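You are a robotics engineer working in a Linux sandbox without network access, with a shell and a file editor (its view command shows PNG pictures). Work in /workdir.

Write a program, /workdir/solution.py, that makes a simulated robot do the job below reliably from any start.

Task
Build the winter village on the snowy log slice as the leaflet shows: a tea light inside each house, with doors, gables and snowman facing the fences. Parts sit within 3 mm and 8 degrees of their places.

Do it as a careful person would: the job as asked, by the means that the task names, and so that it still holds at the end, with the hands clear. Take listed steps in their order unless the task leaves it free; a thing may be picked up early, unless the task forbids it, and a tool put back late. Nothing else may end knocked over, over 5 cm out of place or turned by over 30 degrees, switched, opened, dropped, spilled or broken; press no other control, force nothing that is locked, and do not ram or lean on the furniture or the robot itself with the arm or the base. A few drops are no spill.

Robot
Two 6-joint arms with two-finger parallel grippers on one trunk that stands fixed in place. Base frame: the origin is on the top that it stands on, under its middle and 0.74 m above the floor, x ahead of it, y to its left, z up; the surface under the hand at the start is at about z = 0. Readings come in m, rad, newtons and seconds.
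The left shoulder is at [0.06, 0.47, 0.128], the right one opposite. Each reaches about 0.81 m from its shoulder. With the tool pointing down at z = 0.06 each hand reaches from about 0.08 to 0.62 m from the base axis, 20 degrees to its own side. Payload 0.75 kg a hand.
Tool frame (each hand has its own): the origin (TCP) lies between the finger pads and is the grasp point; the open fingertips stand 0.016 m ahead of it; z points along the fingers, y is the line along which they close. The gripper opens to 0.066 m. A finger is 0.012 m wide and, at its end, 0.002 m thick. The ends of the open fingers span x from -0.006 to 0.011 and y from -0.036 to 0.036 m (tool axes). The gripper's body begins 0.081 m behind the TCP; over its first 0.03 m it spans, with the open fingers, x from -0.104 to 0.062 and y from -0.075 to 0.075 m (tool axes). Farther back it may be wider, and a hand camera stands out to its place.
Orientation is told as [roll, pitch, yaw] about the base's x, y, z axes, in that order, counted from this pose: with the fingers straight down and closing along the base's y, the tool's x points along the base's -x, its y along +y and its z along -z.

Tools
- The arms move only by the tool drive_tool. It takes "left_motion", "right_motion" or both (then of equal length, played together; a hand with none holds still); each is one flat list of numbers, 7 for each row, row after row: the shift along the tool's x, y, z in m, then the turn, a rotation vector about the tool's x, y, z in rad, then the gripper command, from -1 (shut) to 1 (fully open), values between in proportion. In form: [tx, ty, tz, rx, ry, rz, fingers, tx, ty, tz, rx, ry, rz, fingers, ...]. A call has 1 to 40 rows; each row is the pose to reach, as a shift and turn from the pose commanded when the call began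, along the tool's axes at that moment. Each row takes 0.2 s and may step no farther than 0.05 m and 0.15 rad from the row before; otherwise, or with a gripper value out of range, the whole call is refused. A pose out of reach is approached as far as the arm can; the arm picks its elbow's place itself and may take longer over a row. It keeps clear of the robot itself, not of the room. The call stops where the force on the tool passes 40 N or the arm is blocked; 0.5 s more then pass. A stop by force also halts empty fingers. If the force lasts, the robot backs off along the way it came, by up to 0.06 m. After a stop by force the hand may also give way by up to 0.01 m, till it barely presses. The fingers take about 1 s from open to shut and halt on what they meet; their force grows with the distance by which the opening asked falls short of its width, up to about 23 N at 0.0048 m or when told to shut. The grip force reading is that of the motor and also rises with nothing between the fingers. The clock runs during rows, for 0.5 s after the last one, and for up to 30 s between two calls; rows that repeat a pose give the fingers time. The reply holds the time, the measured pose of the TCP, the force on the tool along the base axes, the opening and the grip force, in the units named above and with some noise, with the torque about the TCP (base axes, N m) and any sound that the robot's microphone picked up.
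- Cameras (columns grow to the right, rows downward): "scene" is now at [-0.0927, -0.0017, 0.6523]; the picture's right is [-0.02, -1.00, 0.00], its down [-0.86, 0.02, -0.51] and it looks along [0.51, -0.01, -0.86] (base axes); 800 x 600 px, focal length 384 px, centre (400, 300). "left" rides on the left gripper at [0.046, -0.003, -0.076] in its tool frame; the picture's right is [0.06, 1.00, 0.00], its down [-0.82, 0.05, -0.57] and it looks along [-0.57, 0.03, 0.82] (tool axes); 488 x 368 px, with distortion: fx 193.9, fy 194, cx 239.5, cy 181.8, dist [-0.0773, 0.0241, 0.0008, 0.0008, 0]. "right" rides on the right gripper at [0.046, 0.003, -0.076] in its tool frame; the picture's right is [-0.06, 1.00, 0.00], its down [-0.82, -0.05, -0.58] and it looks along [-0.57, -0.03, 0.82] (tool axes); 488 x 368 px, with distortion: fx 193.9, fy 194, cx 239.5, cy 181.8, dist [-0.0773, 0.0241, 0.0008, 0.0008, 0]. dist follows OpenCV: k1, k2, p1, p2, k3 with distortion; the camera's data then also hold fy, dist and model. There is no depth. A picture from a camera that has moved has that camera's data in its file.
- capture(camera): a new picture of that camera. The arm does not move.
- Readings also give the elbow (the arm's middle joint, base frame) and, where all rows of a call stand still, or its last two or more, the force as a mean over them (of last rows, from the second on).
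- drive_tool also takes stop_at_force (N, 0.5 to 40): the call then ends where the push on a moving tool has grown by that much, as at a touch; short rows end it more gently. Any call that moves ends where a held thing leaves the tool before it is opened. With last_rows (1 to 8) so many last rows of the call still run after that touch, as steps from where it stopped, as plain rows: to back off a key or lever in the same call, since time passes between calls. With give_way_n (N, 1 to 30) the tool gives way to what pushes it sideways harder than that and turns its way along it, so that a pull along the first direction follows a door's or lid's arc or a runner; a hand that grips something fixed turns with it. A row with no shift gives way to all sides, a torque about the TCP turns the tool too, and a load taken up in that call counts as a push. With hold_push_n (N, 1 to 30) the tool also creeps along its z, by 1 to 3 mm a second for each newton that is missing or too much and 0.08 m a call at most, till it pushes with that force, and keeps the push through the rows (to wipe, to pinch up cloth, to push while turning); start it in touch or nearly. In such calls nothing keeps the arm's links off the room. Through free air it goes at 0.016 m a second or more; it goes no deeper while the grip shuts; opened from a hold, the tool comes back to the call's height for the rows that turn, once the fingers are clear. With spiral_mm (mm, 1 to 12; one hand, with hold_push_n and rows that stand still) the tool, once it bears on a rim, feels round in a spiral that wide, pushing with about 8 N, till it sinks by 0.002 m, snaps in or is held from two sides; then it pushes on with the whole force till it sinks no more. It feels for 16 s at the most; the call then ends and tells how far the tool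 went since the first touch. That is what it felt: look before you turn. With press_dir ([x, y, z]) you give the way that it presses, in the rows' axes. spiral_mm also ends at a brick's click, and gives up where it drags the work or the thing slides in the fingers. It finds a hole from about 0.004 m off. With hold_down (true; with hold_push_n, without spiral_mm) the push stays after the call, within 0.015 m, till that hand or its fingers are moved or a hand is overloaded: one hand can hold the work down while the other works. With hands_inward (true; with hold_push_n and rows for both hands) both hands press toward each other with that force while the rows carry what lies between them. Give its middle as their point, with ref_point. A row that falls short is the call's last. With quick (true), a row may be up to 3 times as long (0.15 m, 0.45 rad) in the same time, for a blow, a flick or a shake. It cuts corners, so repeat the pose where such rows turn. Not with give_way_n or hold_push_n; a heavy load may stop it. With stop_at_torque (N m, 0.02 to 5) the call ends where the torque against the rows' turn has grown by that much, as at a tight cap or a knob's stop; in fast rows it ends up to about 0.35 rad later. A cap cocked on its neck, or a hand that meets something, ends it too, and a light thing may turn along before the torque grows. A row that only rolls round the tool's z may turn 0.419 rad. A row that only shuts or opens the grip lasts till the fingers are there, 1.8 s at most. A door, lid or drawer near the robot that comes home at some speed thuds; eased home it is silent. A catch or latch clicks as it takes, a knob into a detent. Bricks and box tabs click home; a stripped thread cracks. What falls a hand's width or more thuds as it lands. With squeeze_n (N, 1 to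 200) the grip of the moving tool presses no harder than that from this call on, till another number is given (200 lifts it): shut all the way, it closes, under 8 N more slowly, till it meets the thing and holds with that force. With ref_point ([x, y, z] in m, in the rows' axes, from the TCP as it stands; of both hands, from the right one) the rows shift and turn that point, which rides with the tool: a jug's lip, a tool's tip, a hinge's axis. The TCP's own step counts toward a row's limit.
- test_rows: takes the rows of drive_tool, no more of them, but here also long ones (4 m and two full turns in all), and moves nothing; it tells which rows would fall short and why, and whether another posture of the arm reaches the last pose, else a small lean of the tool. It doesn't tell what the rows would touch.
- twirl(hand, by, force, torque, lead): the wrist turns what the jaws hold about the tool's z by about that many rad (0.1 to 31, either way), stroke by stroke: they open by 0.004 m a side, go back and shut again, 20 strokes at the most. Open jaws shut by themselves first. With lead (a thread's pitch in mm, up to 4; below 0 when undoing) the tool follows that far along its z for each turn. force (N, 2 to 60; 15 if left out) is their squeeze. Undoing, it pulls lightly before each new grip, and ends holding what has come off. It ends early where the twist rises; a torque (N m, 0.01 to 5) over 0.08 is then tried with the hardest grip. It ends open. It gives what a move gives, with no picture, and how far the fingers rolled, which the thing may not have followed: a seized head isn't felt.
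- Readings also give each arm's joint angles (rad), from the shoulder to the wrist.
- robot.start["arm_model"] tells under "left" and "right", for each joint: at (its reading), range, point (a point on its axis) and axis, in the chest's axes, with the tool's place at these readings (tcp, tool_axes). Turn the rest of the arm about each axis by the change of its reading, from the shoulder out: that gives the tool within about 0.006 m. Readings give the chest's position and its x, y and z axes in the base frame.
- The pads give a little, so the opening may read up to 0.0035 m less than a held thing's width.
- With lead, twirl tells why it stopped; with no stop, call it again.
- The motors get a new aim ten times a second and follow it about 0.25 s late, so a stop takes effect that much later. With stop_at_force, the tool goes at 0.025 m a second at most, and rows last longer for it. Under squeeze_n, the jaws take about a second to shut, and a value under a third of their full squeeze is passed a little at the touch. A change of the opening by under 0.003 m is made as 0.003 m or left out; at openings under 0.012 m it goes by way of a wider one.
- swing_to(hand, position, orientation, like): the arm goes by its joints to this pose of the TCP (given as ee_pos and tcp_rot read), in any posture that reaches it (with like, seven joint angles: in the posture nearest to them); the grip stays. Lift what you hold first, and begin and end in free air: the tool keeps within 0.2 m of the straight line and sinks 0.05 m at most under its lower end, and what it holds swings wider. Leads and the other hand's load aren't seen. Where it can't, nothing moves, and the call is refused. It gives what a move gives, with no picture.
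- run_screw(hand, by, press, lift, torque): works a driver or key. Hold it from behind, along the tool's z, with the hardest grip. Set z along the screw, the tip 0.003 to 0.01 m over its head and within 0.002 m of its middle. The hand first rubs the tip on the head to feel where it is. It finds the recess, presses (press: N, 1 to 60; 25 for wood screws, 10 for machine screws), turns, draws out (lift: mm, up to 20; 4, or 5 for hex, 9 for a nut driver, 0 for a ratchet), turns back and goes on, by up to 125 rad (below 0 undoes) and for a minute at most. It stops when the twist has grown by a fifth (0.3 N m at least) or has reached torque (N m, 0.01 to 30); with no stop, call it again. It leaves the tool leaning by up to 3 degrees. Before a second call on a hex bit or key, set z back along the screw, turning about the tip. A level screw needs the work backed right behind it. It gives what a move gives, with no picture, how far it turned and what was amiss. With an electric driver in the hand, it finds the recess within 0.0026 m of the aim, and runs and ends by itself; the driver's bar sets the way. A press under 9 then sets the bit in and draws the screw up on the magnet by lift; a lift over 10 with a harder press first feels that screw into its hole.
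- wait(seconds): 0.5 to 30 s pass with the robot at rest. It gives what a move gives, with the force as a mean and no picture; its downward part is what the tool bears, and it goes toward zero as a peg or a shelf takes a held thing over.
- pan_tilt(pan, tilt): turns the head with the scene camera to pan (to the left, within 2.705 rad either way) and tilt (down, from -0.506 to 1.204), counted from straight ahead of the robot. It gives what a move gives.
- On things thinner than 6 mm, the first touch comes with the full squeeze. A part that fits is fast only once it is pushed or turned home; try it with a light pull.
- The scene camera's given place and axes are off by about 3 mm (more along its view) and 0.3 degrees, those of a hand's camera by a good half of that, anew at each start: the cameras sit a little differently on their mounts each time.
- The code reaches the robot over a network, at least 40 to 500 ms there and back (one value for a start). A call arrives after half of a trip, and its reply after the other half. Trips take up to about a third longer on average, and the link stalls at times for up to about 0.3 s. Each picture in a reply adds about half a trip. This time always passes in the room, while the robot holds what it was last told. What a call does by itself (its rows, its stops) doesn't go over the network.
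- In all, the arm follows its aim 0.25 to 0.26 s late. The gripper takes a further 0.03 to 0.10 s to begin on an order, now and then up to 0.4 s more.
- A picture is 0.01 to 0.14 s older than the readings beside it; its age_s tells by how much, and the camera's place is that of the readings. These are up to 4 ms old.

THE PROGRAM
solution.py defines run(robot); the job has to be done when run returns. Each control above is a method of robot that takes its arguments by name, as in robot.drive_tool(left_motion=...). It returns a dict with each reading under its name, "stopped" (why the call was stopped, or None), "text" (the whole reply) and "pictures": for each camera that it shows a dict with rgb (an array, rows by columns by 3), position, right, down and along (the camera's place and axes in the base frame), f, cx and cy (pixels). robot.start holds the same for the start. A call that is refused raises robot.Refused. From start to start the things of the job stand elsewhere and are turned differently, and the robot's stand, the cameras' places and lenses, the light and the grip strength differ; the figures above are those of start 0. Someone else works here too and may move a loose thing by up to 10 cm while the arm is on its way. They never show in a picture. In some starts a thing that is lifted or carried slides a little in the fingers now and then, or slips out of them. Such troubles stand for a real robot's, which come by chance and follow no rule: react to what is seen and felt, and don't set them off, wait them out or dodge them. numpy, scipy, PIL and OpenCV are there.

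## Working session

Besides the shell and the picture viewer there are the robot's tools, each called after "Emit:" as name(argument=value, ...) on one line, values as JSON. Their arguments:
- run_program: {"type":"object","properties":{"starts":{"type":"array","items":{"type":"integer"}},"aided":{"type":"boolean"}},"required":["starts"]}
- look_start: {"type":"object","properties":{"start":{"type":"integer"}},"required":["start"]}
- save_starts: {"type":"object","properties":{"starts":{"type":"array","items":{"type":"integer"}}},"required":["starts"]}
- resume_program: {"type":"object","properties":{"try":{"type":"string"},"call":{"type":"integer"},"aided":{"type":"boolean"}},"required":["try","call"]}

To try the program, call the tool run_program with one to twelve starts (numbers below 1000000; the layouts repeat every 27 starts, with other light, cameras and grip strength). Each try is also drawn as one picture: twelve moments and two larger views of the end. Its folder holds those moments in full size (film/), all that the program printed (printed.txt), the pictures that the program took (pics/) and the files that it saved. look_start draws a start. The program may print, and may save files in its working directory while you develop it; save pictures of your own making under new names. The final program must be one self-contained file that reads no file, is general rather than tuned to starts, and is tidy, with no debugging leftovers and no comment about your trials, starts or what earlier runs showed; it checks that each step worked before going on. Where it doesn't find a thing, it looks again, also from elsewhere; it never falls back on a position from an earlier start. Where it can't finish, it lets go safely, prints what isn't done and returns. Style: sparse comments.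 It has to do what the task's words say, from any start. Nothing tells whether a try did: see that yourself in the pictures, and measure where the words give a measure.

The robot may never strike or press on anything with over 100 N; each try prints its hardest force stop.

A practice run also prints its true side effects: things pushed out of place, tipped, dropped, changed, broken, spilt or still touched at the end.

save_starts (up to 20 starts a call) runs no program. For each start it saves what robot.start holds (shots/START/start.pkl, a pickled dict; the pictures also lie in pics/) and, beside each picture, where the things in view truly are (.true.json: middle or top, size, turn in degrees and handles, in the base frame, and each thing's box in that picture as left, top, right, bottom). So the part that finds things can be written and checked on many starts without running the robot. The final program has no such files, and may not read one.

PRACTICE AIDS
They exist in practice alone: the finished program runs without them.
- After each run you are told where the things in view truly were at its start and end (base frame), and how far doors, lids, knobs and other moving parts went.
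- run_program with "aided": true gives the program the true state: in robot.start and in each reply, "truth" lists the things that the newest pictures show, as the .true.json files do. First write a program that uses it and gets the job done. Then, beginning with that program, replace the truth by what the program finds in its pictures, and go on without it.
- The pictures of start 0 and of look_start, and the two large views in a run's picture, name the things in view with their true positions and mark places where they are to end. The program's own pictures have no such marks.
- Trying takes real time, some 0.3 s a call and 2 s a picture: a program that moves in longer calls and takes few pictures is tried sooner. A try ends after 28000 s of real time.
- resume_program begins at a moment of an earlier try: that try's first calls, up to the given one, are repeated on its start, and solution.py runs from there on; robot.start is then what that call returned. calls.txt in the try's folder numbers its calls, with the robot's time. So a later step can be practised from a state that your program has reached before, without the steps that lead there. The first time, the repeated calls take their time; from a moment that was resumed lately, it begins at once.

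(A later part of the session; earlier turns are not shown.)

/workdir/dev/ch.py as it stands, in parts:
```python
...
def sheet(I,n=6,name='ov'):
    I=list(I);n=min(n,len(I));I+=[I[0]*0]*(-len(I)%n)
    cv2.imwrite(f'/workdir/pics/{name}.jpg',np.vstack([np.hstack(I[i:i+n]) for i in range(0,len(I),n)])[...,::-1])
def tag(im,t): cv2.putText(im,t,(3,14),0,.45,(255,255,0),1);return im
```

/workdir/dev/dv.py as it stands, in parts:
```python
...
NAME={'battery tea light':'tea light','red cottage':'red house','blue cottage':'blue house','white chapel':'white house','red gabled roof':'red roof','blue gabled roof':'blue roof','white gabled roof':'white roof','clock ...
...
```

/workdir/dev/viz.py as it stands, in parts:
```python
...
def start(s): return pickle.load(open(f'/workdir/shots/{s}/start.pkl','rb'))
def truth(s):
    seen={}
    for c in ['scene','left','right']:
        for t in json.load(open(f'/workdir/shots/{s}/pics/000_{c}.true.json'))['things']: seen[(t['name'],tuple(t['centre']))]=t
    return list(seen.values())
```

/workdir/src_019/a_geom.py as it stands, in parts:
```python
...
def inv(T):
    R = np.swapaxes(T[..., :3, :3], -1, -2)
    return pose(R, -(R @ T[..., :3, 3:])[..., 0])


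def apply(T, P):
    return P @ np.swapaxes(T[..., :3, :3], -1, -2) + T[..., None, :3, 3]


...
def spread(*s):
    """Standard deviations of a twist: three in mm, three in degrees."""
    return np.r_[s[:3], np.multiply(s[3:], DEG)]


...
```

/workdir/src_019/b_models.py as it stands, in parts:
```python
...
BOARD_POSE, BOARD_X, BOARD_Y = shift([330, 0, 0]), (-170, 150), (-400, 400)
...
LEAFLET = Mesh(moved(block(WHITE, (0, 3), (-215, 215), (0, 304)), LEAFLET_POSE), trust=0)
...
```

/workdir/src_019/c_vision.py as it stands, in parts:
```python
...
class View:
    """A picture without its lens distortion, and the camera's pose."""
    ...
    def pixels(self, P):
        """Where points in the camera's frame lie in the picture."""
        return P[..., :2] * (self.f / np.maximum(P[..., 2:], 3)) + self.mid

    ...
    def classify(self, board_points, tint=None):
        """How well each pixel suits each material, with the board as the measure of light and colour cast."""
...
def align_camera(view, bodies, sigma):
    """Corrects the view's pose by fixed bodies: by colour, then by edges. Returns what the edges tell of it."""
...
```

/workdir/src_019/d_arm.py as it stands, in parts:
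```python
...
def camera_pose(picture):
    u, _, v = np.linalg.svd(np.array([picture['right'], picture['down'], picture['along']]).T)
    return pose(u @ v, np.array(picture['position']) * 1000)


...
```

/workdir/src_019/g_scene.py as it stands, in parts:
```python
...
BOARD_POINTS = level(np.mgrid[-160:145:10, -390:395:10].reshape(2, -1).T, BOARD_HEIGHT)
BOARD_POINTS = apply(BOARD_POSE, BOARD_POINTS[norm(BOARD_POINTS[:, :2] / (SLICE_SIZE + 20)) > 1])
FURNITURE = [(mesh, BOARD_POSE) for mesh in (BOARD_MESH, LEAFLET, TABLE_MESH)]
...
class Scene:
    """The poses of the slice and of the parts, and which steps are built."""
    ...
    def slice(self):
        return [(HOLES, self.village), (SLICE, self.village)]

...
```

```bash
cd /workdir && cat src/h_job.py
```

```text
# ---------------------------------------------------------------- the job

# Target (x, y on the hand's own side), distance, heading and pitch of the looks around.
TOUR = np.array([(330, 0, 270, -30, 10), (330, 20, 250, -110, 20), (320, 30, 240, 55, 0), (380, 340, 280, 90, 18),
                 (380, 320, 300, 0, 25), (370, 300, 290, -85, 28), (330, 320, 280, -175, 15), (170, 230, 260, -130, 10)])
HOVER, PECKS, PATIENCE, MOST_MOVES = 4, 7, 10, 250


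class Job:
    def __init__(self, robot):
        self.robot, self.scene = robot, Scene()
        self.arms = [Arm(robot, 'left'), Arm(robot, 'right')]
        self.busy, self.head = None, None
        self.troubles, self.detours = Counter(), Counter()

    # Getting about

    def travel(self, arm, q, relief=None):
        relief = relief or self.scene.relief()
        if self.busy not in (None, arm):
            self.park(self.busy, relief)
        self.busy = arm
        arm.follow(route(arm, q, relief))

    def park(self, arm, relief=None):
        self.travel(arm, arm.pointing_down(300, 430, 220), relief)
        self.busy = None

    # Looking

    def hand_view(self, arm):
        picture = self.robot.capture(camera=arm.name)['pictures'][arm.name]
        view = View(picture, arm.camera(), [apply(arm.tool(), both(FINGER.quads, arm.width))])
        view.classify(BOARD_POINTS, arm.tint)
        if arm.held:
            arm.held.T = arm.tool() @ arm.held.in_hand
        return view

    def head_view(self):
        picture = self.robot.capture(camera='scene')['pictures']['scene']
        view = View(picture, camera_pose(picture) if self.head is None else self.head)
        view.classify(BOARD_POINTS)
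        if self.head is None:
            align_camera(view, self.scene.slice() + FURNITURE, spread(8, 8, 8, 1, 1, 1))
            self.head = view.T
        return view

    def tour(self, arm, relief, vary):
        """Pictures from all around one side. The first tour also calibrates the arm."""
        views = []
        for x, y, distance, heading, pitch in TOUR + vary * RANDOM.standard_normal(TOUR.shape) * [50, 50, 15, 25, 6]:
            q = arm.joints(arm.looking([x, y * arm.side, 30], distance + np.arange(0, 121, 20), heading * DEG * arm.side, pitch * DEG))
            q = q[relief.passable(arm, q)]
            if len(q):
                self.travel(arm, q[0], relief)
                views.append(self.hand_view(arm))
                if arm.held:
                    views[-1].block(apply(arm.held.T, arm.held.mesh.solid))
                if arm.tint is None:
                    doubt = 4 / len(views) + .3
                    seen = align_camera(views[-1], self.scene.slice() + FURNITURE, spread(*[3 * doubt] * 3, *[doubt] * 3))
                    arm.calibrate(views[-1].T, seen)
        if arm.tint is None:
            arm.tint = unit(np.median([view.tint for view in views], 0))
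        return views

    def survey(self, vary):
        for arm in sorted(self.arms, key=lambda arm: arm is not self.busy):
            self.park(arm)
        views = [self.head_view()]
        self.scene.find_village(views)
        high = self.scene.relief().flooded()
        for arm in self.arms:
            views += self.tour(arm, high, vary)
            self.park(arm, high)
        for arm in self.arms:
            if arm.held:
                arm.held.T = arm.tool() @ arm.held.in_hand
        self.scene.update(views)

    def look_at(self, part, arm):
        """Corrects a part's pose by a new picture, which has to show it about where it was."""
        scene, view, lean = self.scene, self.hand_view(arm), .05 if part.upright else 2
        sigma = spread(2, 2, .4, lean, lean, 3)
        fits = [scene.refit(part, [view], sigma)]
        if fits[0][1] < .66:
            starts = likely_poses(*part.body, view, shift(part.centre), spread(8, 8, 0, 4 * int(lean), 4 * int(lean), 15))
            fits += [scene.refit(part, [view], sigma, start=start) for start in starts]
        T, share, due = max(fits, key=lambda fit: fit[1] * min(1, fit[2] / fits[0][2]) + .1 * (fit is fits[0]))
        note('look', part.kind, offset(part.T, T, part.mesh.centre) / spread(1, 1, 1, 1, 1, 1), fits[0][1], share, due, view, [(part.mesh, T)], self.scene.bodies(part))
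        if share < (.22 if part.faint else .33) and due > 8:
            scene.forget(part)
            raise Setback(f'the {part.kind} is no longer where it was')
        part.T = T
        return view

    def inspect(self, part, spot, side):
        """A close picture of a spot on a part, from a new place as far to the given side as can be."""
        scene, options = self.scene, []
        relief, spot, side = scene.relief(), point(part.T, spot), part.T[:3, :3] @ side
        distance, heading, pitch = np.mgrid[130:260:40, 0:360:20, -10:46:18].reshape(3, -1)
        for arm in self.arms:
            q = arm.joints(arm.looking(spot, distance, heading * DEG, pitch * DEG))
            q = q[relief.passable(arm, q)]
            if len(q):
                eyes = arm.camera(q)[:, :3, 3]
                hidden = cast(np.concatenate([apply(shift(-spot) @ T, m.solid) for m, T in scene.bodies(part)]), eyes - spot)[0] < 1
                score = unit(eyes - spot) @ side - norm(eyes - spot) / 500 - hidden + .2 * (arm is self.busy)
                score -= .4 * sum(norm(eyes - view.T[:3, 3]) < 60 for view in part.views)
                options.append((score.max(), arm, q[score.argmax()]))
        if not options:
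            raise Setback(f'no place to look at the {part.kind} from')
        _, arm, q = max(options, key=lambda option: option[0])
        self.travel(arm, q, relief)
        view = self.look_at(part, arm)
        for body in scene.bodies(part)[:-2]:
            view.explain(*body)
        return view

    def orient(self, part):
        """Finds which way a house's door or the snowman's nose points, looking closely from more sides till it is plain."""
        if part.family == 'house':
            flip = shift(part.mesh.centre) @ turn(X, np.pi) @ shift(-part.mesh.centre)
            turns = turn(Z, np.arange(4) * np.pi / 2)
            turns, spot, side, margin = np.r_[turns, flip @ turns], [-24, 0, 18], unit(.5 * Z - X), 250
        else:
            turns, spot, side, margin = turn(Z, np.arange(60) * 6 * DEG), [-12, 0, 42], unit(1.5 * Z - X), 25
        close = []
        for looks in range(6):
            scores = np.array([likeness(part.mesh, part.T @ T, close or part.views) for T in turns])
            best = turns[scores.argmax()]
            rivals = np.trace(inv(best) @ turns, axis1=1, axis2=2) < 3.7
            part.T, scores = part.T @ best, scores - scores.max()
            note('orient', part.kind, scores[rivals].max(), part.T)
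            if close and scores[rivals].max() < -margin or looks == 5:
                break
            other = inv(best) @ turns[rivals][scores[rivals].argmax()] if looks in (2, 4) else np.eye(4)
            before, view = part.T, self.inspect(part, point(other, spot), other[:3, :3] @ side)
            close = [view] if differ(before, part.T, part) else close + [view]
        part.views, part.oriented = close, True
        if part.family == 'snowman':
            part.T = self.scene.refit(part, close[-1:], SIGHTING, ())[0]

    def check_hold(self, arm):
        """Measures how the part sits in the fingers; it may have slid since it was taken."""
        view, part, tool = self.hand_view(arm), arm.held, arm.tool()
        others, pads, taken = self.scene.bodies(part), tool @ shift(PAD), tool @ part.as_taken
        least = .85 * agreement([(part.mesh, taken)], [view], others)[1]

        def fit(start, sigma, widths):
            T = refine([(part.mesh, start)], [view], sigma, pads, others, widths)[0] @ start
            found, due = agreement([(part.mesh, T)], [view], others)
            return found / max(due, least) - norm(twist(inv(pads) @ T @ inv(taken) @ pads) / spread(300, 50, 300, 200, 700, 200)), T

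        share, T = fit(taken, spread(.7, .5, .5, .7, .7, 1), CLOSE[1:])
        fits = [fit(taken, spread(3, 1, 4, 3, 10, 3), (6, *CLOSE))]
        if max(share, fits[0][0]) < .45:
            starts = likely_poses(part.mesh, taken, view, pads, spread(4, 1, 5, 4, 25, 5))
            swings = pads @ turn(Y, np.array([-20, -10, 10, 20]) * DEG) @ inv(pads) @ taken
            fits += [fit(start, spread(3, 1, 3, 3, 8, 3), CLOSE) for start in (*starts, *swings)]
        slid_share, slid = max(fits, key=lambda f: f[0])
        note('hold', part.kind, twist(inv(pads) @ T @ inv(taken) @ pads) / spread(1, 1, 1, 1, 1, 1), share, twist(inv(pads) @ slid @ inv(taken) @ pads) / spread(1, 1, 1, 1, 1, 1), slid_share, arm.width, view, [(part.mesh, T if slid_share < share + .08 else slid)], others)
        if arm.width < 1 or part.oriented and (max(share, slid_share) < .22 or abs(arm.width - part.width) > 5):
            part.oriented = False
            raise Setback(f'the {part.kind} is not in the fingers as it was')
        if slid_share > max(share + .08, .25):
            T, part.as_taken = slid, rigid(inv(tool) @ slid)
        part.T = T
        if part.family == 'snowman':
            part.T = self.scene.refit(part, [view], SIGHTING, ())[0]
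        part.in_hand = rigid(inv(tool) @ part.T)
        return view

    def sight(self, view, index):
        """Fits the village, and the part that this step builds on, to a picture."""
        scene, under = self.scene, STEPS[index][2]
        share = scene.fit_village([view], SIGHTING)
        note('village', twist(scene.village) / spread(1, 1, 1, 1, 1, 1), share)
        if share < .35:
            raise Setback('the log slice is no longer where it was')
        if under is not None:
            scene.built[under].T = scene.refit(scene.built[under], [view], spread(.4, .4, .2, .2, .2, .6), CLOSE[1:])[0]

    def verify(self, index, part):
        """Counts a step as built if its part is seen to sit right; in doubt, from two more sides."""
        scene, sides = self.scene, [unit(Z - X + Y), unit(Z - X - Y)]
        if not part.oriented:
            self.orient(part)
        while True:
            for view in part.views:
                scene.register(view)
            if scene.seated(index, part, part.views):
                scene.built[index] = part
                return True
            if not sides:
                return False
            part.views.append(self.inspect(part, part.mesh.centre, sides.pop() @ part.T[:3, :3]))

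    # Handling

    def pick(self, plan):
        """Takes a part, unless a close look calls for a new plan."""
        arm, part, planned = plan.arm, plan.part, plan.part.T
        arm.opening = max(plan.opening, 14)
        above = apply(part.T, part.mesh.corners)[:, 2].max() + 25 - (part.T @ plan.grasp)[2, 3]
        high, low = (arm.joints(backed(part.T @ plan.grasp, height)) for height in (max(above, APPROACH), APPROACH))
        self.travel(arm, high if self.scene.relief().passable(arm, high[None])[0] and abs(high - low).max() < .4 else low)
        view = self.look_at(part, arm)
        if not differ(planned, part.T, part):
            arm.glide(backed(part.T @ plan.grasp, 20), 9)
            arm.settle(backed(part.T @ plan.grasp, 20), PAD, spread(1.5, 1.5, 5, 2, 2, 2), 2)
            view = self.look_at(part, arm)
        if differ(planned, part.T, part):
            part.views, part.oriented = [view], part.symmetry > 1
            return
        goal = part.T @ plan.grasp
        arm.glide(backed(goal, 2), 8)
        if norm(arm.settle(shift(.5 * Z) @ goal, PAD, spread(1, 1, 1.2, 1.5, 1.5, 1.5), 4)[:3]) > 4:
            raise Setback(f'the fingers do not get around the {part.kind}')
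        arm.grip(0, squeeze_n=part.squeeze)
        missed = twist(inv(arm.tool() @ shift(PAD)) @ goal @ shift(PAD))
        note('grip', part.kind, missed / spread(1, 1, 1, 1, 1, 1), arm.width, plan.width)
        if not -6 < arm.width - plan.width < 3 or arm.width < 1:
            raise Setback(f'the fingers did not close on the {part.kind}')
        arm.held, part.width = part, arm.width
        part.in_hand = part.as_taken = shift(PAD) @ from_twist(missed * [1, 0, 1, 0, 1, 0]) @ shift(-PAD) @ inv(plan.grasp)
        arm.glide(backed(arm.tool(), 25), 8)
        self.check_hold(arm)

    def let_go(self, arm, opening):
        part = arm.held
        part.T = arm.tool() @ part.in_hand
        arm.grip(max(opening, 14))
        arm.held = part.in_hand = None
        arm.glide(backed(arm.tool(), 15), 5)
        arm.glide(backed(arm.tool(), 30))

    def set_down(self, plan):
        arm, part = plan.arm, plan.part
        self.travel(arm, arm.joints(shift(25 * Z) @ plan.target @ inv(part.in_hand)))
        self.check_hold(arm)
        foot, goal = part.in_hand[:3, 3], shift(6 * Z) @ plan.target @ inv(part.in_hand)
        arm.glide(goal, 8)
        arm.settle(goal, foot, spread(3, 3, 2, 1, 1, 3), 2)
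        arm.lower(foot, plan.target[2, 3], 10, 2.5)
        self.let_go(arm, plan.release)
        T = fitted(part.mesh, part.T, [self.hand_view(arm)], self.scene.bodies(part), self.scene.ground)[0]
        part.T = shift((self.scene.ground.height(T[:3, 3]) - apply(T, part.mesh.corners)[:, 2].min()) * Z) @ T
        part.views, part.oriented = [self.look_at(part, arm)], part.symmetry > 1

    def insert(self, plan, index):
        scene, arm, part = self.scene, plan.arm, plan.part
        spin, depth = inv(scene.seat(index)[0]) @ plan.target, scene.seat(index)[1]

        def aim(height):
            return scene.seat(index)[0] @ spin @ shift((depth + height) * Z) @ inv(part.in_hand)

        def descend(height, tolerance):
            arm.glide(aim(height + 1.5), 8)
            arm.settle(aim(height), part.in_hand[:3, 3], tolerance, 3)

        self.travel(arm, arm.joints(aim(40 if part.family == 'house' else 25)))
        self.sight(self.check_hold(arm), index)
        if part.family == 'house':
            descend(17, spread(1.2, 1.2, 3, 1, 1, 1))
        force, shakes = (2.5, (.8, 1.1)) if part.squeeze < 10 else (3.2, (1, 1.7))
        for peck in range(PECKS):
            if differ(inv(plan.grasp), part.in_hand, part):
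                return arm.follow([raised(arm, arm.q, 20)], 8)
            descend(HOVER, spread(1.5, 1.5, 1.5, .8, .8, .8 if part.symmetry < 24 else 3))
            self.sight(self.check_hold(arm), index)
            foot, aside = part.in_hand[:3, 3], shift(RANDOM.normal(0, .25 * min(peck, 3), 3) * [1, 1, 0])
            left = arm.settle(aside @ aim(-1), foot, spread(.65, .65, .65, 1.5, 1.5, .6 if part.symmetry < 24 else 3), 5, hovering=True)
            arm.lower(foot, point(aim(0), foot)[2], depth, force, shakes)
            self.sight(self.check_hold(arm), index)
            off = inv(scene.seat(index)[0]) @ part.T
            note('PECK', part.kind, peck, left / spread(1, 1, 1, 1, 1, 1), point(aim(0), foot)[:2], depth, twist(off @ inv(spin)) / spread(1, 1, 1, 1, 1, 1))
            if depth - off[2, 3] > min(depth - 1.3, 4) and tilt_of(off) < 6 * DEG:
                break
        else:
            raise Setback(f'the {part.kind} does not go in')
        self.let_go(arm, plan.release)
        part.views, part.oriented = [self.hand_view(arm)], part.symmetry > 1
        self.sight(part.views[0], index)
        if not self.verify(index, part):
            raise Setback(f'the {part.kind} does not sit in its place')
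        arm.awkward.clear()

    # Deciding

    def plan(self, part, index):
        """The way to the part's seat or, where that is awkward, to a place from which it can be taken better."""
        relief, seats = self.scene.relief(part), self.scene.seats(index, part)
        plan = Plan(self.arms, part, seats, np.zeros(len(seats)), relief, 40, final=True)
        if plan.cost > 9 or not part.oriented:
            places, later = resting_poses(self.arms, part, relief, self.scene.clutter)
            detour = Plan(self.arms, part, places, later + 2.5 * self.detours[index], relief, plan.cost if part.oriented and plan.arm else 70)
            plan = detour if detour.arm or not part.oriented else plan
        return plan

    def advance(self, index):
        """Takes the part for a step, or goes on with the one in hand."""
        kind = STEPS[index][0]
        parts = [arm.held for arm in self.arms if arm.held] or [p for p in self.scene.loose() if p.kind == kind]
        if not parts:
            raise Setback(f'the {kind} is not to be seen')
        for part in parts:
            if not part.oriented and (part.family == 'house' or part.T[2, 2] > .7) and part.in_hand is None:
                self.orient(part)
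            near = part.in_hand is None and norm(part.T[:3, 3] - self.scene.seat(index)[0][:3, 3]) < 8
            if near and part.oriented and self.verify(index, part):
                return
        plan = min((self.plan(part, index) for part in parts), key=lambda plan: plan.cost if plan.arm else np.inf)
        if not plan.arm:
            if plan.part.in_hand is None:
                self.scene.forget(plan.part)
            raise Setback(f'no way to bring the {kind} to its place')
        note('PLAN', index, kind, plan.cost, plan.final, plan.arm.name, plan.opening, plan.release, plan.part.T @ plan.grasp @ pose(POINTING_DOWN), plan.target @ plan.grasp @ pose(POINTING_DOWN))
        if not plan.arm.held:
            self.pick(plan)
        elif plan.final:
            self.insert(plan, index)
        else:
            self.detours[index] += 1
            plan.part.rested.append(plan.target)
            self.set_down(plan)

    def withdraw(self, arm):
        """Gets the hand clear after a setback."""
        arm.awkward.append(arm.q)
        with suppress(Setback):
            if not arm.held and arm.opening < 14:
                arm.grip(max(arm.width + 12, 14))
            up = raised(arm, arm.q, 50)
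            arm.follow([up if self.scene.ground.passable(arm, up[None], 0)[0] and arm.tool()[2, 3] < 160 else arm.q], 10, rest=4)
        if arm.held and arm.width < 1:
            self.scene.forget(arm.held)
            arm.held = None

    def give_up(self):
        for arm in self.arms:
            with suppress(Setback):
                if arm.held:
                    arm.held.oriented, relief = False, self.scene.relief()
                    plan = Plan(self.arms, arm.held, *resting_poses(self.arms, arm.held, relief, self.scene.clutter), relief, 200)
                    if plan.arm:
                        self.set_down(plan)
            with suppress(Setback):
                if arm.held:
                    corners = apply(arm.tool() @ arm.held.in_hand, arm.held.mesh.corners)
                    arm.glide(shift((1 - (corners[:, 2] - self.scene.relief().height(corners)).min()) * Z) @ arm.tool())
            with suppress(Setback):
                if arm.held:
                    self.let_go(arm, arm.width + 12)
                self.park(arm)

    def unbuilt(self):
        return [i for i in ORDER if i not in self.scene.built]

    def work(self):
        stale = True
        for _ in range(MOST_MOVES):
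            index = (self.unbuilt() + [len(STEPS)])[0]
            try:
                if stale or not self.unbuilt():
                    self.survey(self.troubles[index] > 1)
                    stale = False
                    if not self.unbuilt():
                        return
                else:
                    self.advance(index)
            except Setback as setback:
                print('Setback:', setback)
                stale = True
                self.troubles[index] += 1
                if self.busy:
                    self.withdraw(self.busy)
                if self.troubles[index] > PATIENCE:
                    break
        self.give_up()


ORDER = range(len(STEPS))


def run(robot):
    job = Job(robot)
    job.work()
    for index in job.unbuilt():
        print(f'Not done: the {STEPS[index][0]} ({STEPS[index][1]}).')
```

```bash
cd /workdir && cat dev/rec.py dev/ch.py dev/cache.py dev/dv.py dev/r.sh dev/x3.py dev/ed.py; ls dev runs shots 2>/dev/null | tr '\n' ' '
```

```text
import sys as _sys, pickle as _pickle, time as _time, traceback as _tb, shutil as _sh
_LOG=[]
def _draw(v,bodies,others=(),c=None,r=None,n=240,gain=1.25,dots=True):
    """zoomed overlay about body 0"""
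    m,T=bodies[0];P=apply(inv(v.T),point(T,m.centre)[None] if c is None else np.array([c],float))[0]
    uv=v.pixels(P);r=(r or m.radius*1.15)*v.f/max(P[2],20);k=n/2/r
    s=-1 if v.f<300 else 1
    A=np.array([[s*k,0,n/2-s*k*uv[0]],[0,s*k,n/2-s*k*uv[1]]])
    im=np.clip(cv2.warpAffine(v.rgb*(.6+.4*v.free[...,None]),A,(n,n),flags=cv2.INTER_CUBIC)*gain,0,255).astype(np.uint8)
    if dots:
        C=Contour(v,list(bodies),list(others),2)
        if len(C.P):
            w=C.errors(np.eye(4),.8)[3]
            for u,a in zip(C.uv@A[:,:2].T+A[:,2],w): cv2.circle(im,tuple((u*8).astype(int)),7,(0,255,0) if a>.5 else (255,0,255),-1,cv2.LINE_AA,3)
    return im
def note(*a):
    a=list(a)
    for i,x in enumerate(a):
        if isinstance(x,View):
            import os;os.makedirs('ov',exist_ok=True);im=_draw(x,a[i+1],a[i+2],n=260,r=a[i+1][0][0].radius*1.35);cv2.putText(im,f'{len(_LOG)} {a[0]}',(3,14),0,.5,(255,255,0),1)
            cv2.imwrite(f'ov/{len(_LOG):04d}_{a[0]}.jpg',im[...,::-1]);a=a[:i];break
    def f(x):
        if isinstance(x,np.ndarray) and x.shape==(4,4): return f"<{x[0,3]:.1f} {x[1,3]:.1f} {x[2,3]:.1f} yaw {yaw_of(x)/DEG:.1f} tilt {tilt_of(x)/DEG:.1f}>"
        if isinstance(x,np.ndarray): return '['+' '.join(f'{v:.1f}' for v in x.ravel())+']'
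        return f'{x:.2f}' if isinstance(x,(float,np.floating)) else x
    print(f'[{len(_LOG)}]',*map(f,a))
class _Rec:
    def __init__(s,r):
        s._r=r;s.Refused=r.Refused;s.start=r.start;s.f=open('rec.pkl','wb');s.put('start',{},r.start,0)
    def put(s,n,k,r,dt):
        _pickle.dump((n,k,r,dt),s.f);s.f.flush();_LOG.append(dt)
    def __getattr__(s,n):
        def call(**k):
            t=_time.time()
            try: r=getattr(s._r,n)(**k)
            except s._r.Refused as e: s.put(n,k,str(e),0);raise
            s.put(n,k,r,_time.time()-t);return r
        return call
_main=globals().get('run');_LIMIT=4800
def _watch(t0):
    import os,faulthandler
    n,cpu=-1,0
    while True:
        __import__('threading').Event().wait(5)
        if len(_LOG)!=n: n,cpu=len(_LOG),_time.process_time()
        if _time.process_time()-cpu>240 or _time.time()-t0>_LIMIT:
            print('Error WATCHDOG');faulthandler.dump_traceback(_sys.stdout);os._exit(1)
def run(robot):
    out=_sys.stdout;_sys.stdout=open('log.txt','w',buffering=1);np.set_printoptions(precision=2,suppress=True,linewidth=200);t=_time.time()
    import threading;threading.Thread(target=_watch,args=(t,),daemon=True).start()
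    try: _sh.copy('/workdir/solution.py','prog.py')
    except Exception: pass
    try: _main(_Rec(robot))
    except Exception: _tb.print_exc(file=_sys.stdout)
    print('END calls',len(_LOG),'wall',round(_time.time()-t),'in calls',round(sum(_LOG)));_sys.stdout=out
    print(''.join(open('log.txt').readlines()[-2:]))
from dv import *
def events(run): return pickle.load(open(f'/workdir/cache/{run}.pkl','rb'))
def allev(pat='*'):
    out=[]
    for f in sorted(glob.glob(f'/workdir/cache/{pat}.pkl')):
        for e in pickle.load(open(f,'rb')):
            e['run']=f.split('/')[-1][:-4];e['id']=e['run'].replace('_start','.')+':'+str(e['n']);e['kind']=e['parts'][e['me']][0] if e['me'] is not None else '';out.append(e)
    return out
def mkview(e):
    v=View(e['pic'],e['cam'],[apply(e['tool'],both(FINGER.quads,e['width']))]);v.classify(BOARD_POINTS,e['tint']);return v
_S=Scene()
def mkscene(e):
    import copy
    s=copy.copy(_S);s.village=e['village'];s.parts=[Part(k,T) for k,T in e['parts']];s.built={i:s.parts[j] for i,j in e['built'].items()}
    return s,(s.parts[e['me']] if e['me'] is not None else None)
def sheet(I,n=6,name='ov'):
    I=list(I);n=min(n,len(I));I+=[I[0]*0]*(-len(I)%n)
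    cv2.imwrite(f'/workdir/pics/{name}.jpg',np.vstack([np.hstack(I[i:i+n]) for i in range(0,len(I),n)])[...,::-1])
def tag(im,t): cv2.putText(im,t,(3,14),0,.45,(255,255,0),1);return im
# replays a run with its own program and stores the state at every hand picture
import sys,os,pickle,importlib.util,copy,numpy as np
from dv import Replay,Done
run=sys.argv[1];os.makedirs('/tmp/rp',exist_ok=True);os.chdir('/tmp/rp')
sp=importlib.util.spec_from_file_location('prog',f'/workdir/runs/{run}/prog.py');P=importlib.util.module_from_spec(sp);sp.loader.exec_module(P)
R=Replay(run);E=[];P.note=lambda *a:None;P.print=lambda *a:None
hv=P.Job.hand_view
def hand_view(self,arm):
    v=hv(self,arm);f=sys._getframe(1);who=[]
    while f and len(who)<3: who.append(f.f_code.co_name);f=f.f_back
    part=sys._getframe(1).f_locals.get('part') or arm.held;sc=self.scene
    E.append(dict(n=R.i,who=who,arm=arm.name,cam=v.T.copy(),tool=arm.tool(),q=arm.q,errors=arm.errors,width=arm.width,opening=arm.opening,tint=arm.tint,village=sc.village,
      parts=[(p.kind,p.T.copy()) for p in sc.parts],me=sc.parts.index(part) if part in sc.parts else None,built={i:sc.parts.index(p) for i,p in sc.built.items()},
      as_taken=part.as_taken if part else None,in_hand=part.in_hand if part else None,view=v,cal=[a.errors for a in self.arms]))
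    if len(E)>20: e=E[-21];e['cam']=e.pop('view').T
    return v
P.Job.hand_view=hand_view
try: P._main(R)
except Done as e: print(e)
for e in E:
    if 'view' in e: e['cam']=e.pop('view').T
    e['pic']=R.L[e['n']-1][2]['pictures'][e['arm']]
os.makedirs('/workdir/cache',exist_ok=True);pickle.dump(E,open(f'/workdir/cache/{run}.pkl','wb'));print(run,len(E),R.i,len(R.L))
import pickle,json,glob,time
import lib
from lib import *
from viz import save,grid,lab,camT,start,truth,lastrun
np.set_printoptions(precision=2,suppress=True,linewidth=170)
def mm(T): T=T.copy();T[:3,3]*=1000;return T
def draw(v,bodies,others=(),c=None,r=None,n=240,gain=1.25,dots=True):
    """zoomed overlay about body 0"""
    m,T=bodies[0];P=apply(inv(v.T),point(T,m.centre)[None] if c is None else np.array([c],float))[0]
    uv=v.pixels(P);r=(r or m.radius*1.15)*v.f/max(P[2],20);k=n/2/r
    s=-1 if v.f<300 else 1
    A=np.array([[s*k,0,n/2-s*k*uv[0]],[0,s*k,n/2-s*k*uv[1]]])
    im=np.clip(cv2.warpAffine(v.rgb*(.6+.4*v.free[...,None]),A,(n,n),flags=cv2.INTER_CUBIC)*gain,0,255).astype(np.uint8)
    if dots:
        C=Contour(v,list(bodies),list(others),2)
        if len(C.P):
            w=C.errors(np.eye(4),.8)[3]
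            for u,a in zip(C.uv@A[:,:2].T+A[:,2],w): cv2.circle(im,tuple((u*8).astype(int)),7,(0,255,0) if a>.5 else (255,0,255),-1,cv2.LINE_AA,3)
    return im
def show(T): return f"{T[:3,3].round(1)} yaw {yaw_of(T)/DEG:.1f} tilt {tilt_of(T)/DEG:.1f}"
NAME={'battery tea light':'tea light','red cottage':'red house','blue cottage':'blue house','white chapel':'white house','red gabled roof':'red roof','blue gabled roof':'blue roof','white gabled roof':'white roof','clock tower':'tower','tower spire':'spire','green village fir':'green fir','teal village fir':'teal fir','picket fence':'fence','snowman':'snowman','street lamp':'lamp'}
def tpose(t):
    n=NAME[t['name']];m=MESHES[n]
    return n,shift(np.array(t['centre'])*1e3)@turn(Z,(t['yaw']+90)*DEG)@shift([0,0,-m.centre[2]])
def record(run):
    L=[]
    with open(f'/workdir/runs/{run}/rec.pkl','rb') as f:
        while True:
            try: L.append(pickle.load(f))
            except Exception: return L
class Done(BaseException): pass
class Replay:
    class Refused(Exception): pass
    def __init__(s,run): s.L=record(run);s.start=s.L[0][2];s.i=1
    def __getattr__(s,n):
        def call(**k):
            if s.i>=len(s.L): raise Done('end')
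            m,kk,r,dt=s.L[s.i]
            if m!=n: raise Done(f'diverged at {s.i}: {n} vs {m}')
            s.i+=1
            if isinstance(r,str): raise s.Refused(r)
            return r
        return call
class Loose(Replay):
    def capture(s,camera):
        while s.i<len(s.L) and s.L[s.i][0]!='capture': s.i+=1
        if s.i>=len(s.L): raise Done('end')
        s.i+=1;return s.L[s.i-1][2]
    def drive_tool(s,**k):
        i=s.i
        while i<len(s.L) and s.L[i][0]!='capture': i+=1
        while s.L[i-1][0]=='capture': i-=1
        return s.L[i-1][2]
r () 
{ 
    awk -v a=$2 -v b=$3 '{n=substr($1,2)+0} /^\[/{on=(n>=a&&n<=b)} on' runs/$1/log.txt | grep -vE "${4:-keep|^$}" | cut -c1-150
}

PATIENCE=3
_LIMIT=5400
def ed(name,*pairs):
    import glob
    p=glob.glob(f'/workdir/src/{name}_*.py')[0];s=open(p).read()
    for a,b in zip(pairs[::2],pairs[1::2]):
        assert s.count(a)==1,(name,s.count(a),a)
        s=s.replace(a,b)
    open(p,'w').write(s)
def between(name,a,b,new):
    import glob
    p=glob.glob(f'/workdir/src/{name}_*.py')[0];s=open(p).read()
    assert s.count(a)==1,(a,s.count(a));i=s.index(a);j=s.index(b,i+1) if b else len(s)
    open(p,'w').write(s[:i]+new+s[j:])
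dev: __pycache__ c1.py c2.py c3.py cache.py cache2.py calfit0.py ch.py d1.py d2.py d3.py d4.py d5.py dry.py dry2.py dv.py e1.py e2.py e3.py ed.py f2.py f3.py f4.py f5.py f6.py f7.py f8.py fr.py g1.py g2.py g3.py gt.py kin0.py lg.sh lib.py m1.py m10.py m11.py m12.py m13.py m14.py m2.py m3.py m4.py m5.py m6.py m7.py m8.py m9.py meas0.py names.py old.py ov.py ovs.py p1.py p2.py p3.py p4.py r.sh raw.py rec.py slicefit0.py st.py sv.py t1.py t10.py t11.py t2.py t3.py t4.py t5.py t6.py t7.py t8.py t9.py v1.py viz.py x1.py x2.py x3.py x4.py x5.py  runs: 002_start1 004_start1 005_start1 006_start1 007_start1 008_start1 009_start0 009_start13 009_start17 009_start23 009_start7 009_start8 010_start1 010_start2 011_start1 011_start2 012_start1 012_start2 012_start3 013_start1 013_start2 013_start3 014_start1 014_start2 014_start3 015_start1 015_start2 015_start3 016_start3 017_start0 017_start1 017_start2 017_start3 017_start7 018_start0 018_start17 018_start23 018_start3 018_start7 018_start8 019_start10 019_start11 019_start17 019_start23 019_start4 019_start5 019_start6 019_start9  shots: 0 1 10 11 12 13 14 15 16 17 18 19 2 20 21 22 23 24 25 26 27 28 29 3 30 4 5 6 7 8 9 
```

```bash
cd /workdir/dev && cat viz.py | head -40; cat x1.py x2.py x4.py x5.py | head -60; python - <<'E'
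from dv import *
for s in (0,4,6):
    for t in truth(s):
        if t['name'] not in NAME: print(s,t)
E
```

```text
import numpy as np, cv2, pickle, glob, json
def camT(p):
    T=np.eye(4);R=np.array([p['right'],p['down'],p['along']]).T
    u,_,v=np.linalg.svd(R);T[:3,:3]=u@v;T[:3,3]=p['position'];return T
def proj(p,T,P):
    X=(np.asarray(P,float)-T[:3,3])@T[:3,:3];x=X[...,0]/X[...,2];y=X[...,1]/X[...,2]
    if 'dist' in p:
        k1,k2,p1,p2,k3=p['dist'];r=x*x+y*y;s=1+r*(k1+r*(k2+r*k3))
        x,y=x*s+2*p1*x*y+p2*(r+2*x*x),y*s+p1*(r+2*y*y)+2*p2*x*y
    return np.stack([x*p['f']+p['cx'],y*p.get('fy',p['f'])+p['cy']],-1)
def ortho(p,T,z,x0,x1,y0,y1,res):
    xs=np.arange(x1,x0,-res);ys=np.arange(y1,y0,-res)
    P=np.stack([*np.meshgrid(xs,ys,indexing='ij'),np.full((len(xs),len(ys)),z)],-1)
    uv=proj(p,T,P).astype(np.float32)
    return cv2.remap(p['rgb'],uv[...,0],uv[...,1],cv2.INTER_CUBIC)
def save(n,im): cv2.imwrite(n,np.ascontiguousarray(im[...,::-1]))
def grid(ims,n):
    H=max(i.shape[0] for i in ims);W=max(i.shape[1] for i in ims)
    ims=[cv2.copyMakeBorder(i,0,H-i.shape[0],0,W-i.shape[1],cv2.BORDER_CONSTANT) for i in ims]
    ims=ims+[np.zeros_like(ims[0])]*(-len(ims)%n)
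    return np.vstack([np.hstack(ims[i:i+n]) for i in range(0,len(ims),n)])
def lab(im,t):
    im=np.ascontiguousarray(im);cv2.putText(im,str(t),(3,14),0,.5,(255,255,0),1);return im
def lastrun(): return sorted(glob.glob('/workdir/runs/*/'))[-1]
def start(s): return pickle.load(open(f'/workdir/shots/{s}/start.pkl','rb'))
def truth(s):
    seen={}
    for c in ['scene','left','right']:
        for t in json.load(open(f'/workdir/shots/{s}/pics/000_{c}.true.json'))['things']: seen[(t['name'],tuple(t['centre']))]=t
    return list(seen.values())
def _main(robot):
    j=Job(robot);j.survey();j.scene_view()
    rng=np.random.default_rng(int(_time.time()));L=[]
    for arm in j.arms:
        for p,pitch in (((330,0,130),0),((160,300,130),0),((400,330,160),0),((340,-90,140),20)):
            q=arm.joints(shift(np.array(p)*[1,arm.side,1])@turn(Z,-arm.side*np.pi/2*(pitch>0))@turn(Y,-pitch*DEG)@pose(POINTING_DOWN))
            if rng.random()<.5: continue
            j.travel(arm,q,j.ground);a0=arm.aim.copy()
            for k in range(8):
                b=(arm.q.copy(),arm.aim.copy())
                arm.send((arm.aim+np.sign(a0-arm.aim+rng.normal(size=6)*.02)*rng.random(6)*[.02,.05,.04,.03,.03,.03])[None]);L.append((arm.side,*b,arm.q.copy(),arm.aim.copy()))
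        j.park(arm,j.ground)
    _pickle.dump(L,open('fr.pkl','wb'))
def _main(robot):
    j=Job(robot);L=[]
    def send(d,rest=0,n=1):
        kw={}
        for a in j.arms:
            part=np.r_[np.linspace(a.aim,a.aim+d,n+1)[1:],np.tile(a.aim+d,(rest,1))]
            st=inv(forward(a.shoulder,a.aim))@forward(a.shoulder,part);a.aim=part[-1]
            kw[a.name+'_motion']=np.c_[st[:,:3,3]/1000,Rotation.from_matrix(st[:,:3,:3]).as_rotvec(),np.ones(len(part))].ravel().tolist()
        r=robot.drive_tool(**kw)
        for a in j.arms: a.read(r)
        L.append([[a.aim.copy(),a.q.copy()] for a in j.arms])
    for a in j.arms: j.travel(a,a.joints(shift([330,130*a.side,150])@pose(POINTING_DOWN)),j.ground)
    u=np.array([1,3,2,1,1,1])*.001
    for sg,n in ((1,14),(-1,28),(1,28)):
        for _ in range(n): send(sg*u)
    for sg,n in ((-1,8),(1,8),(-1,8)):
        for _ in range(n): send(sg*u*3)
    for _ in range(12): send(u*-.3)
    for _ in range(3): send(0*u,rest=8)
    _pickle.dump(L,open('fr.pkl','wb'))
_LIMIT=900
def _main(robot):
    import pickle
    out=[]
    arm=Arm(robot,'left');other=Arm(robot,'right')
    other.follow([other.joints(shift([300,-430,220])@pose(POINTING_DOWN))])
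    kinds={'A':[-20,0],'B':[20,0],'C':[-13,0],'D':[14,-10,7,-4,0],'E':[-35,0],'F':[-20,-20,0],'G':[-20,-10,0],'H':[20,20,0],'I':[-16,-16,16,16,0]}
    for lean in (0,30):
        q0=arm.joints(shift([340,60,130])@turn(Z,-60*DEG)@turn(Y,-lean*DEG)@pose(POINTING_DOWN))
        arm.follow([q0]);a0=arm.aim.copy();m=np.array([.5,0,1,1,1,1])
        for rep in range(8):
            for k,seq in kinds.items():
                a=a0+RANDOM.uniform(-.004,.004,6)*m
                arm.send(a+np.array(seq)[:,None]*m/1000,touching=True);q1=arm.q
                out.append((lean,k,a,q1))
    pickle.dump(out,open('out.pkl','wb'))
_LIMIT=900
def _main(robot):
    import pickle
    out=[];arm=Arm(robot,'left');arm.opening=50
    arm.follow([arm.joints(shift([230,330,200])@turn(Z,-40*DEG)@pose(POINTING_DOWN))]);t=_time.time()
    for n in range(3000):
        r,az,z=RANDOM.uniform(115,200),RANDOM.uniform(-85,10)*DEG,RANDOM.uniform(18,45)
        T=shift([60+r*np.cos(az),470+r*np.sin(az),z])@turn(Z,RANDOM.uniform(-3.14,3.14))@turn(Y,RANDOM.uniform(-45,45)*DEG)@pose(POINTING_DOWN)
        q=arm.joints(T)
        if not np.isfinite(q).all(): continue
        C=forward(arm.shoulder,arm.aim)
0 {'name': 'snowy log slice', 'centre': [0.33, 0.0, 0.027], 'size': [0.31, 0.22, 0.03], 'yaw': -90.0, 'tilt': 0, 'foot_top_z': [0.012, 0.042], 'box': [179, -10, 449, 156]}
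4 {'name': 'snowy log slice', 'centre': [0.33, 0.0, 0.027], 'size': [0.31, 0.22, 0.03], 'yaw': -90.0, 'tilt': 0, 'foot_top_z': [0.012, 0.042], 'box': [146, 4, 384, 176]}
6 {'name': 'snowy log slice', 'centre': [0.33, 0.0, 0.027], 'size': [0.31, 0.22, 0.03], 'yaw': -90.0, 'tilt': 0, 'foot_top_z': [0.012, 0.042], 'box': [194, 33, 391, 174]}
```

```bash
cd /workdir/dev && cat > /tmp/l1.py <<'E'
from ch import *
from viz import ortho
I=[]
for s in (0,4,6,11,10,5):
    p=start(s)['pictures']['scene'];v=View(p,camera_pose(p));v.classify(BOARD_POINTS);sc=Scene()
    align_camera(v,sc.slice()+FURNITURE,spread(8,8,8,1,1,1))
    im=v.rgb.copy()
    for q in v.pixels(apply(inv(v.T)@BOARD_POSE,LEAFLET.quads)): cv2.polylines(im,[q.astype(np.int32)],True,(255,0,255),1)
    I.append(tag(np.ascontiguousarray(im[30:480,100:700]),str(s)))
sheet(I,3)
E
PYTHONPATH=. python /tmp/l1.py
```

```text
Traceback (most recent call last):
  File "/tmp/l1.py", line 1, in <module>
    from ch import *
  File "/workdir/dev/ch.py", line 1, in <module>
    from dv import *
  File "/workdir/dev/dv.py", line 2, in <module>
    import lib
  File "/workdir/dev/lib.py", line 7, in <module>
    import cv2
ModuleNotFoundError: No module named 'cv2'
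```

View /workdir/pics/ov.jpg

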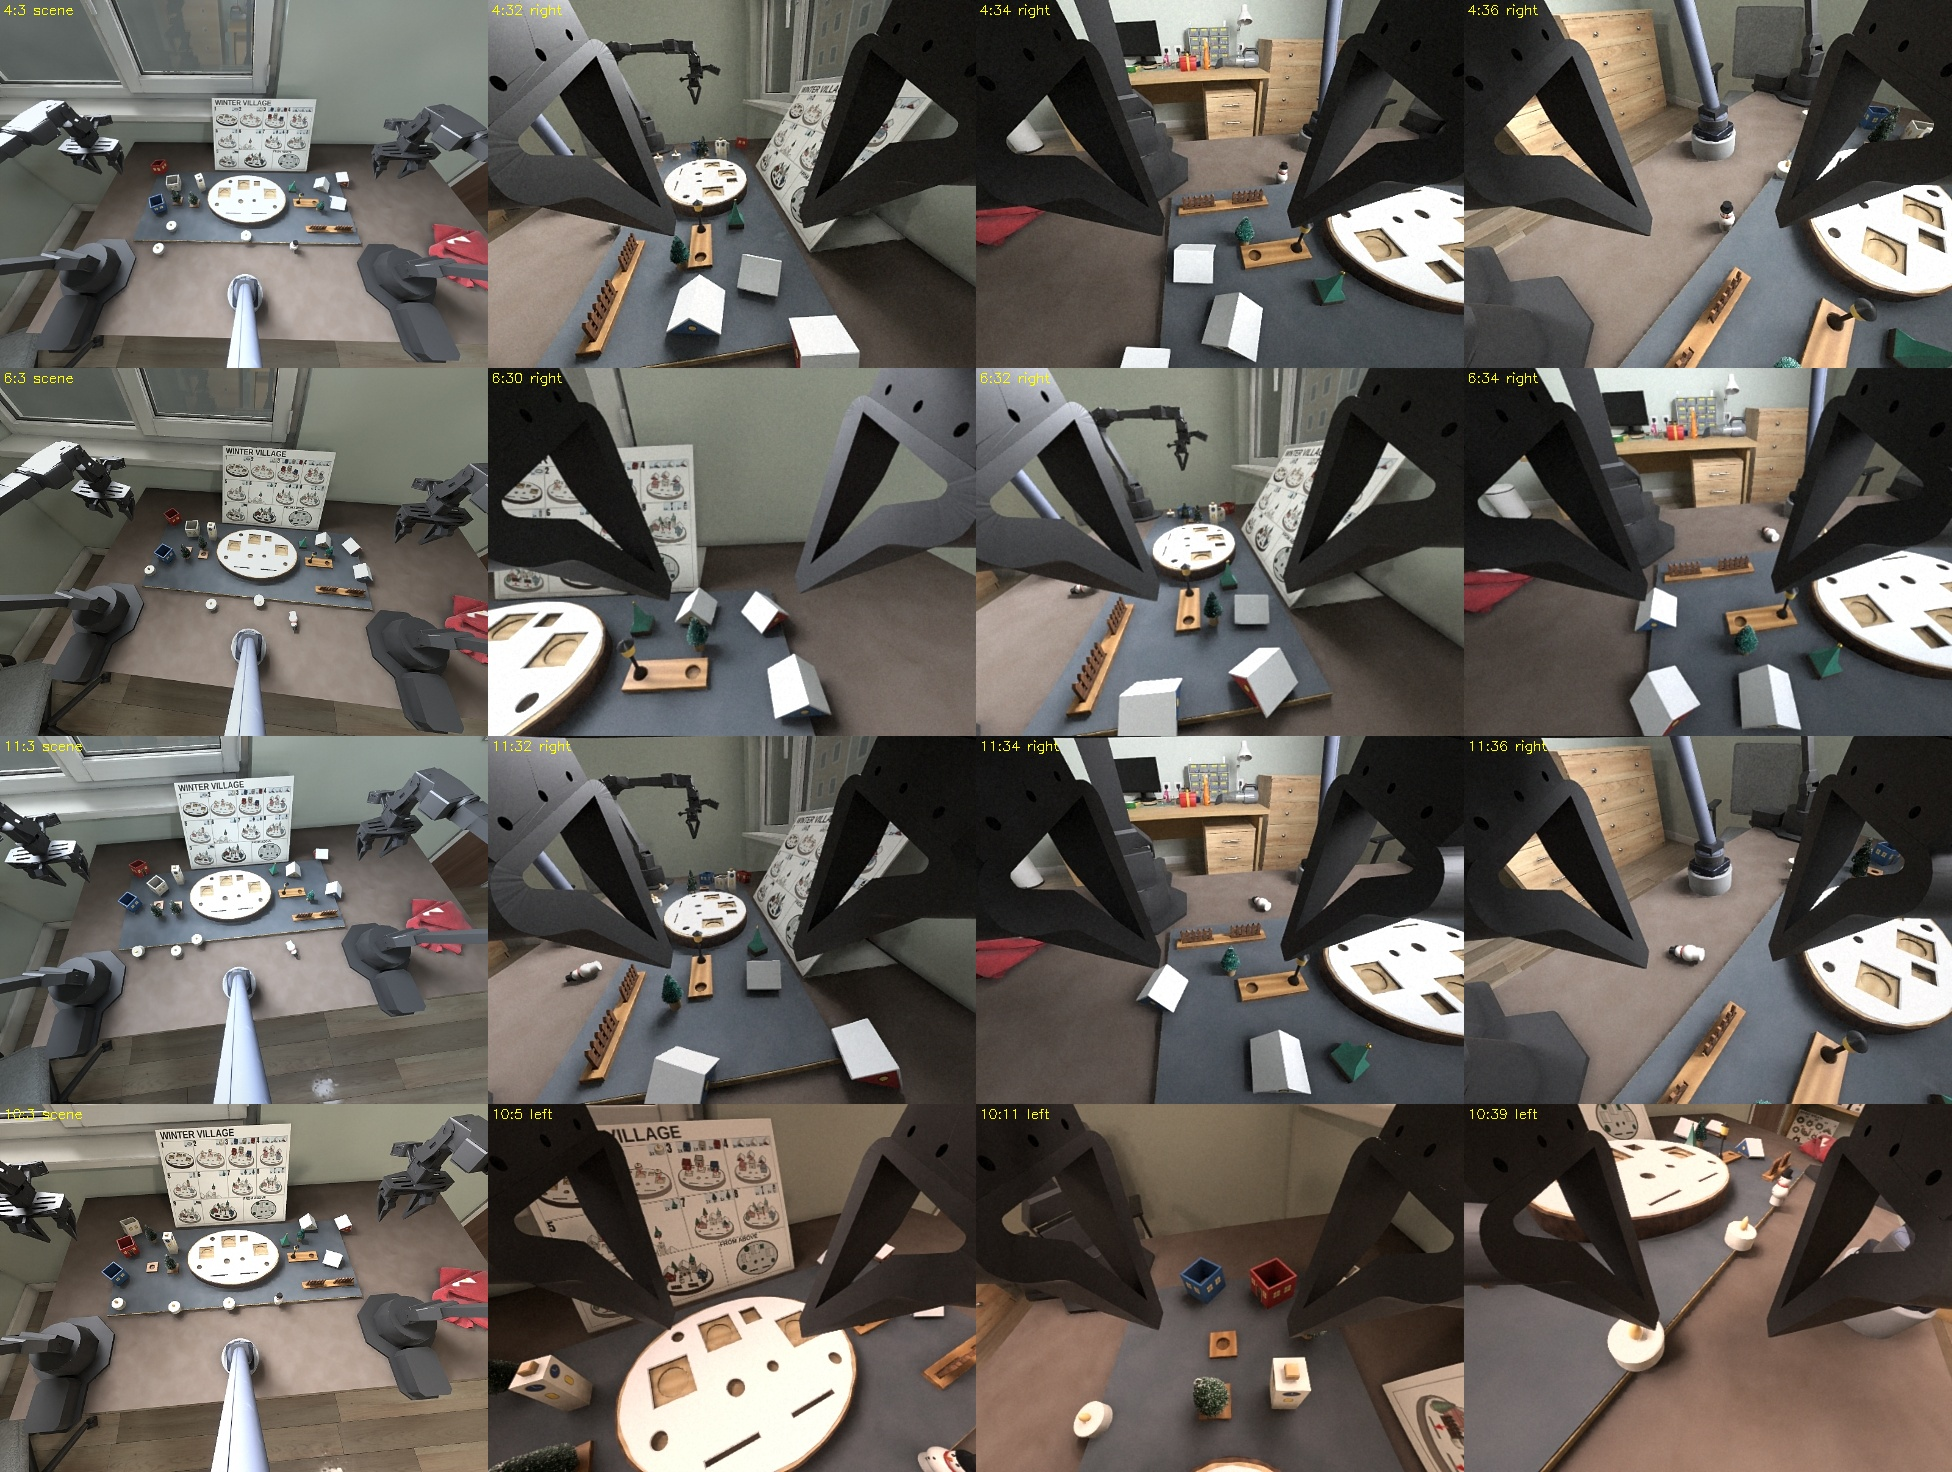

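```bash
cd /workdir/dev && cat > /workdir/dev/py <<'E'
#!/bin/bash
export OMP_NUM_THREADS=1 OPENBLAS_NUM_THREADS=1
cd /workdir/dev; PYTHONPATH=/workdir/dev:$PYTHONPATH exec python "$@"
E
chmod +x py; sed -i '1s|.*|#!/usr/bin/env bash|' py; ./py /tmp/l1.py
```

```text
(no output)
```

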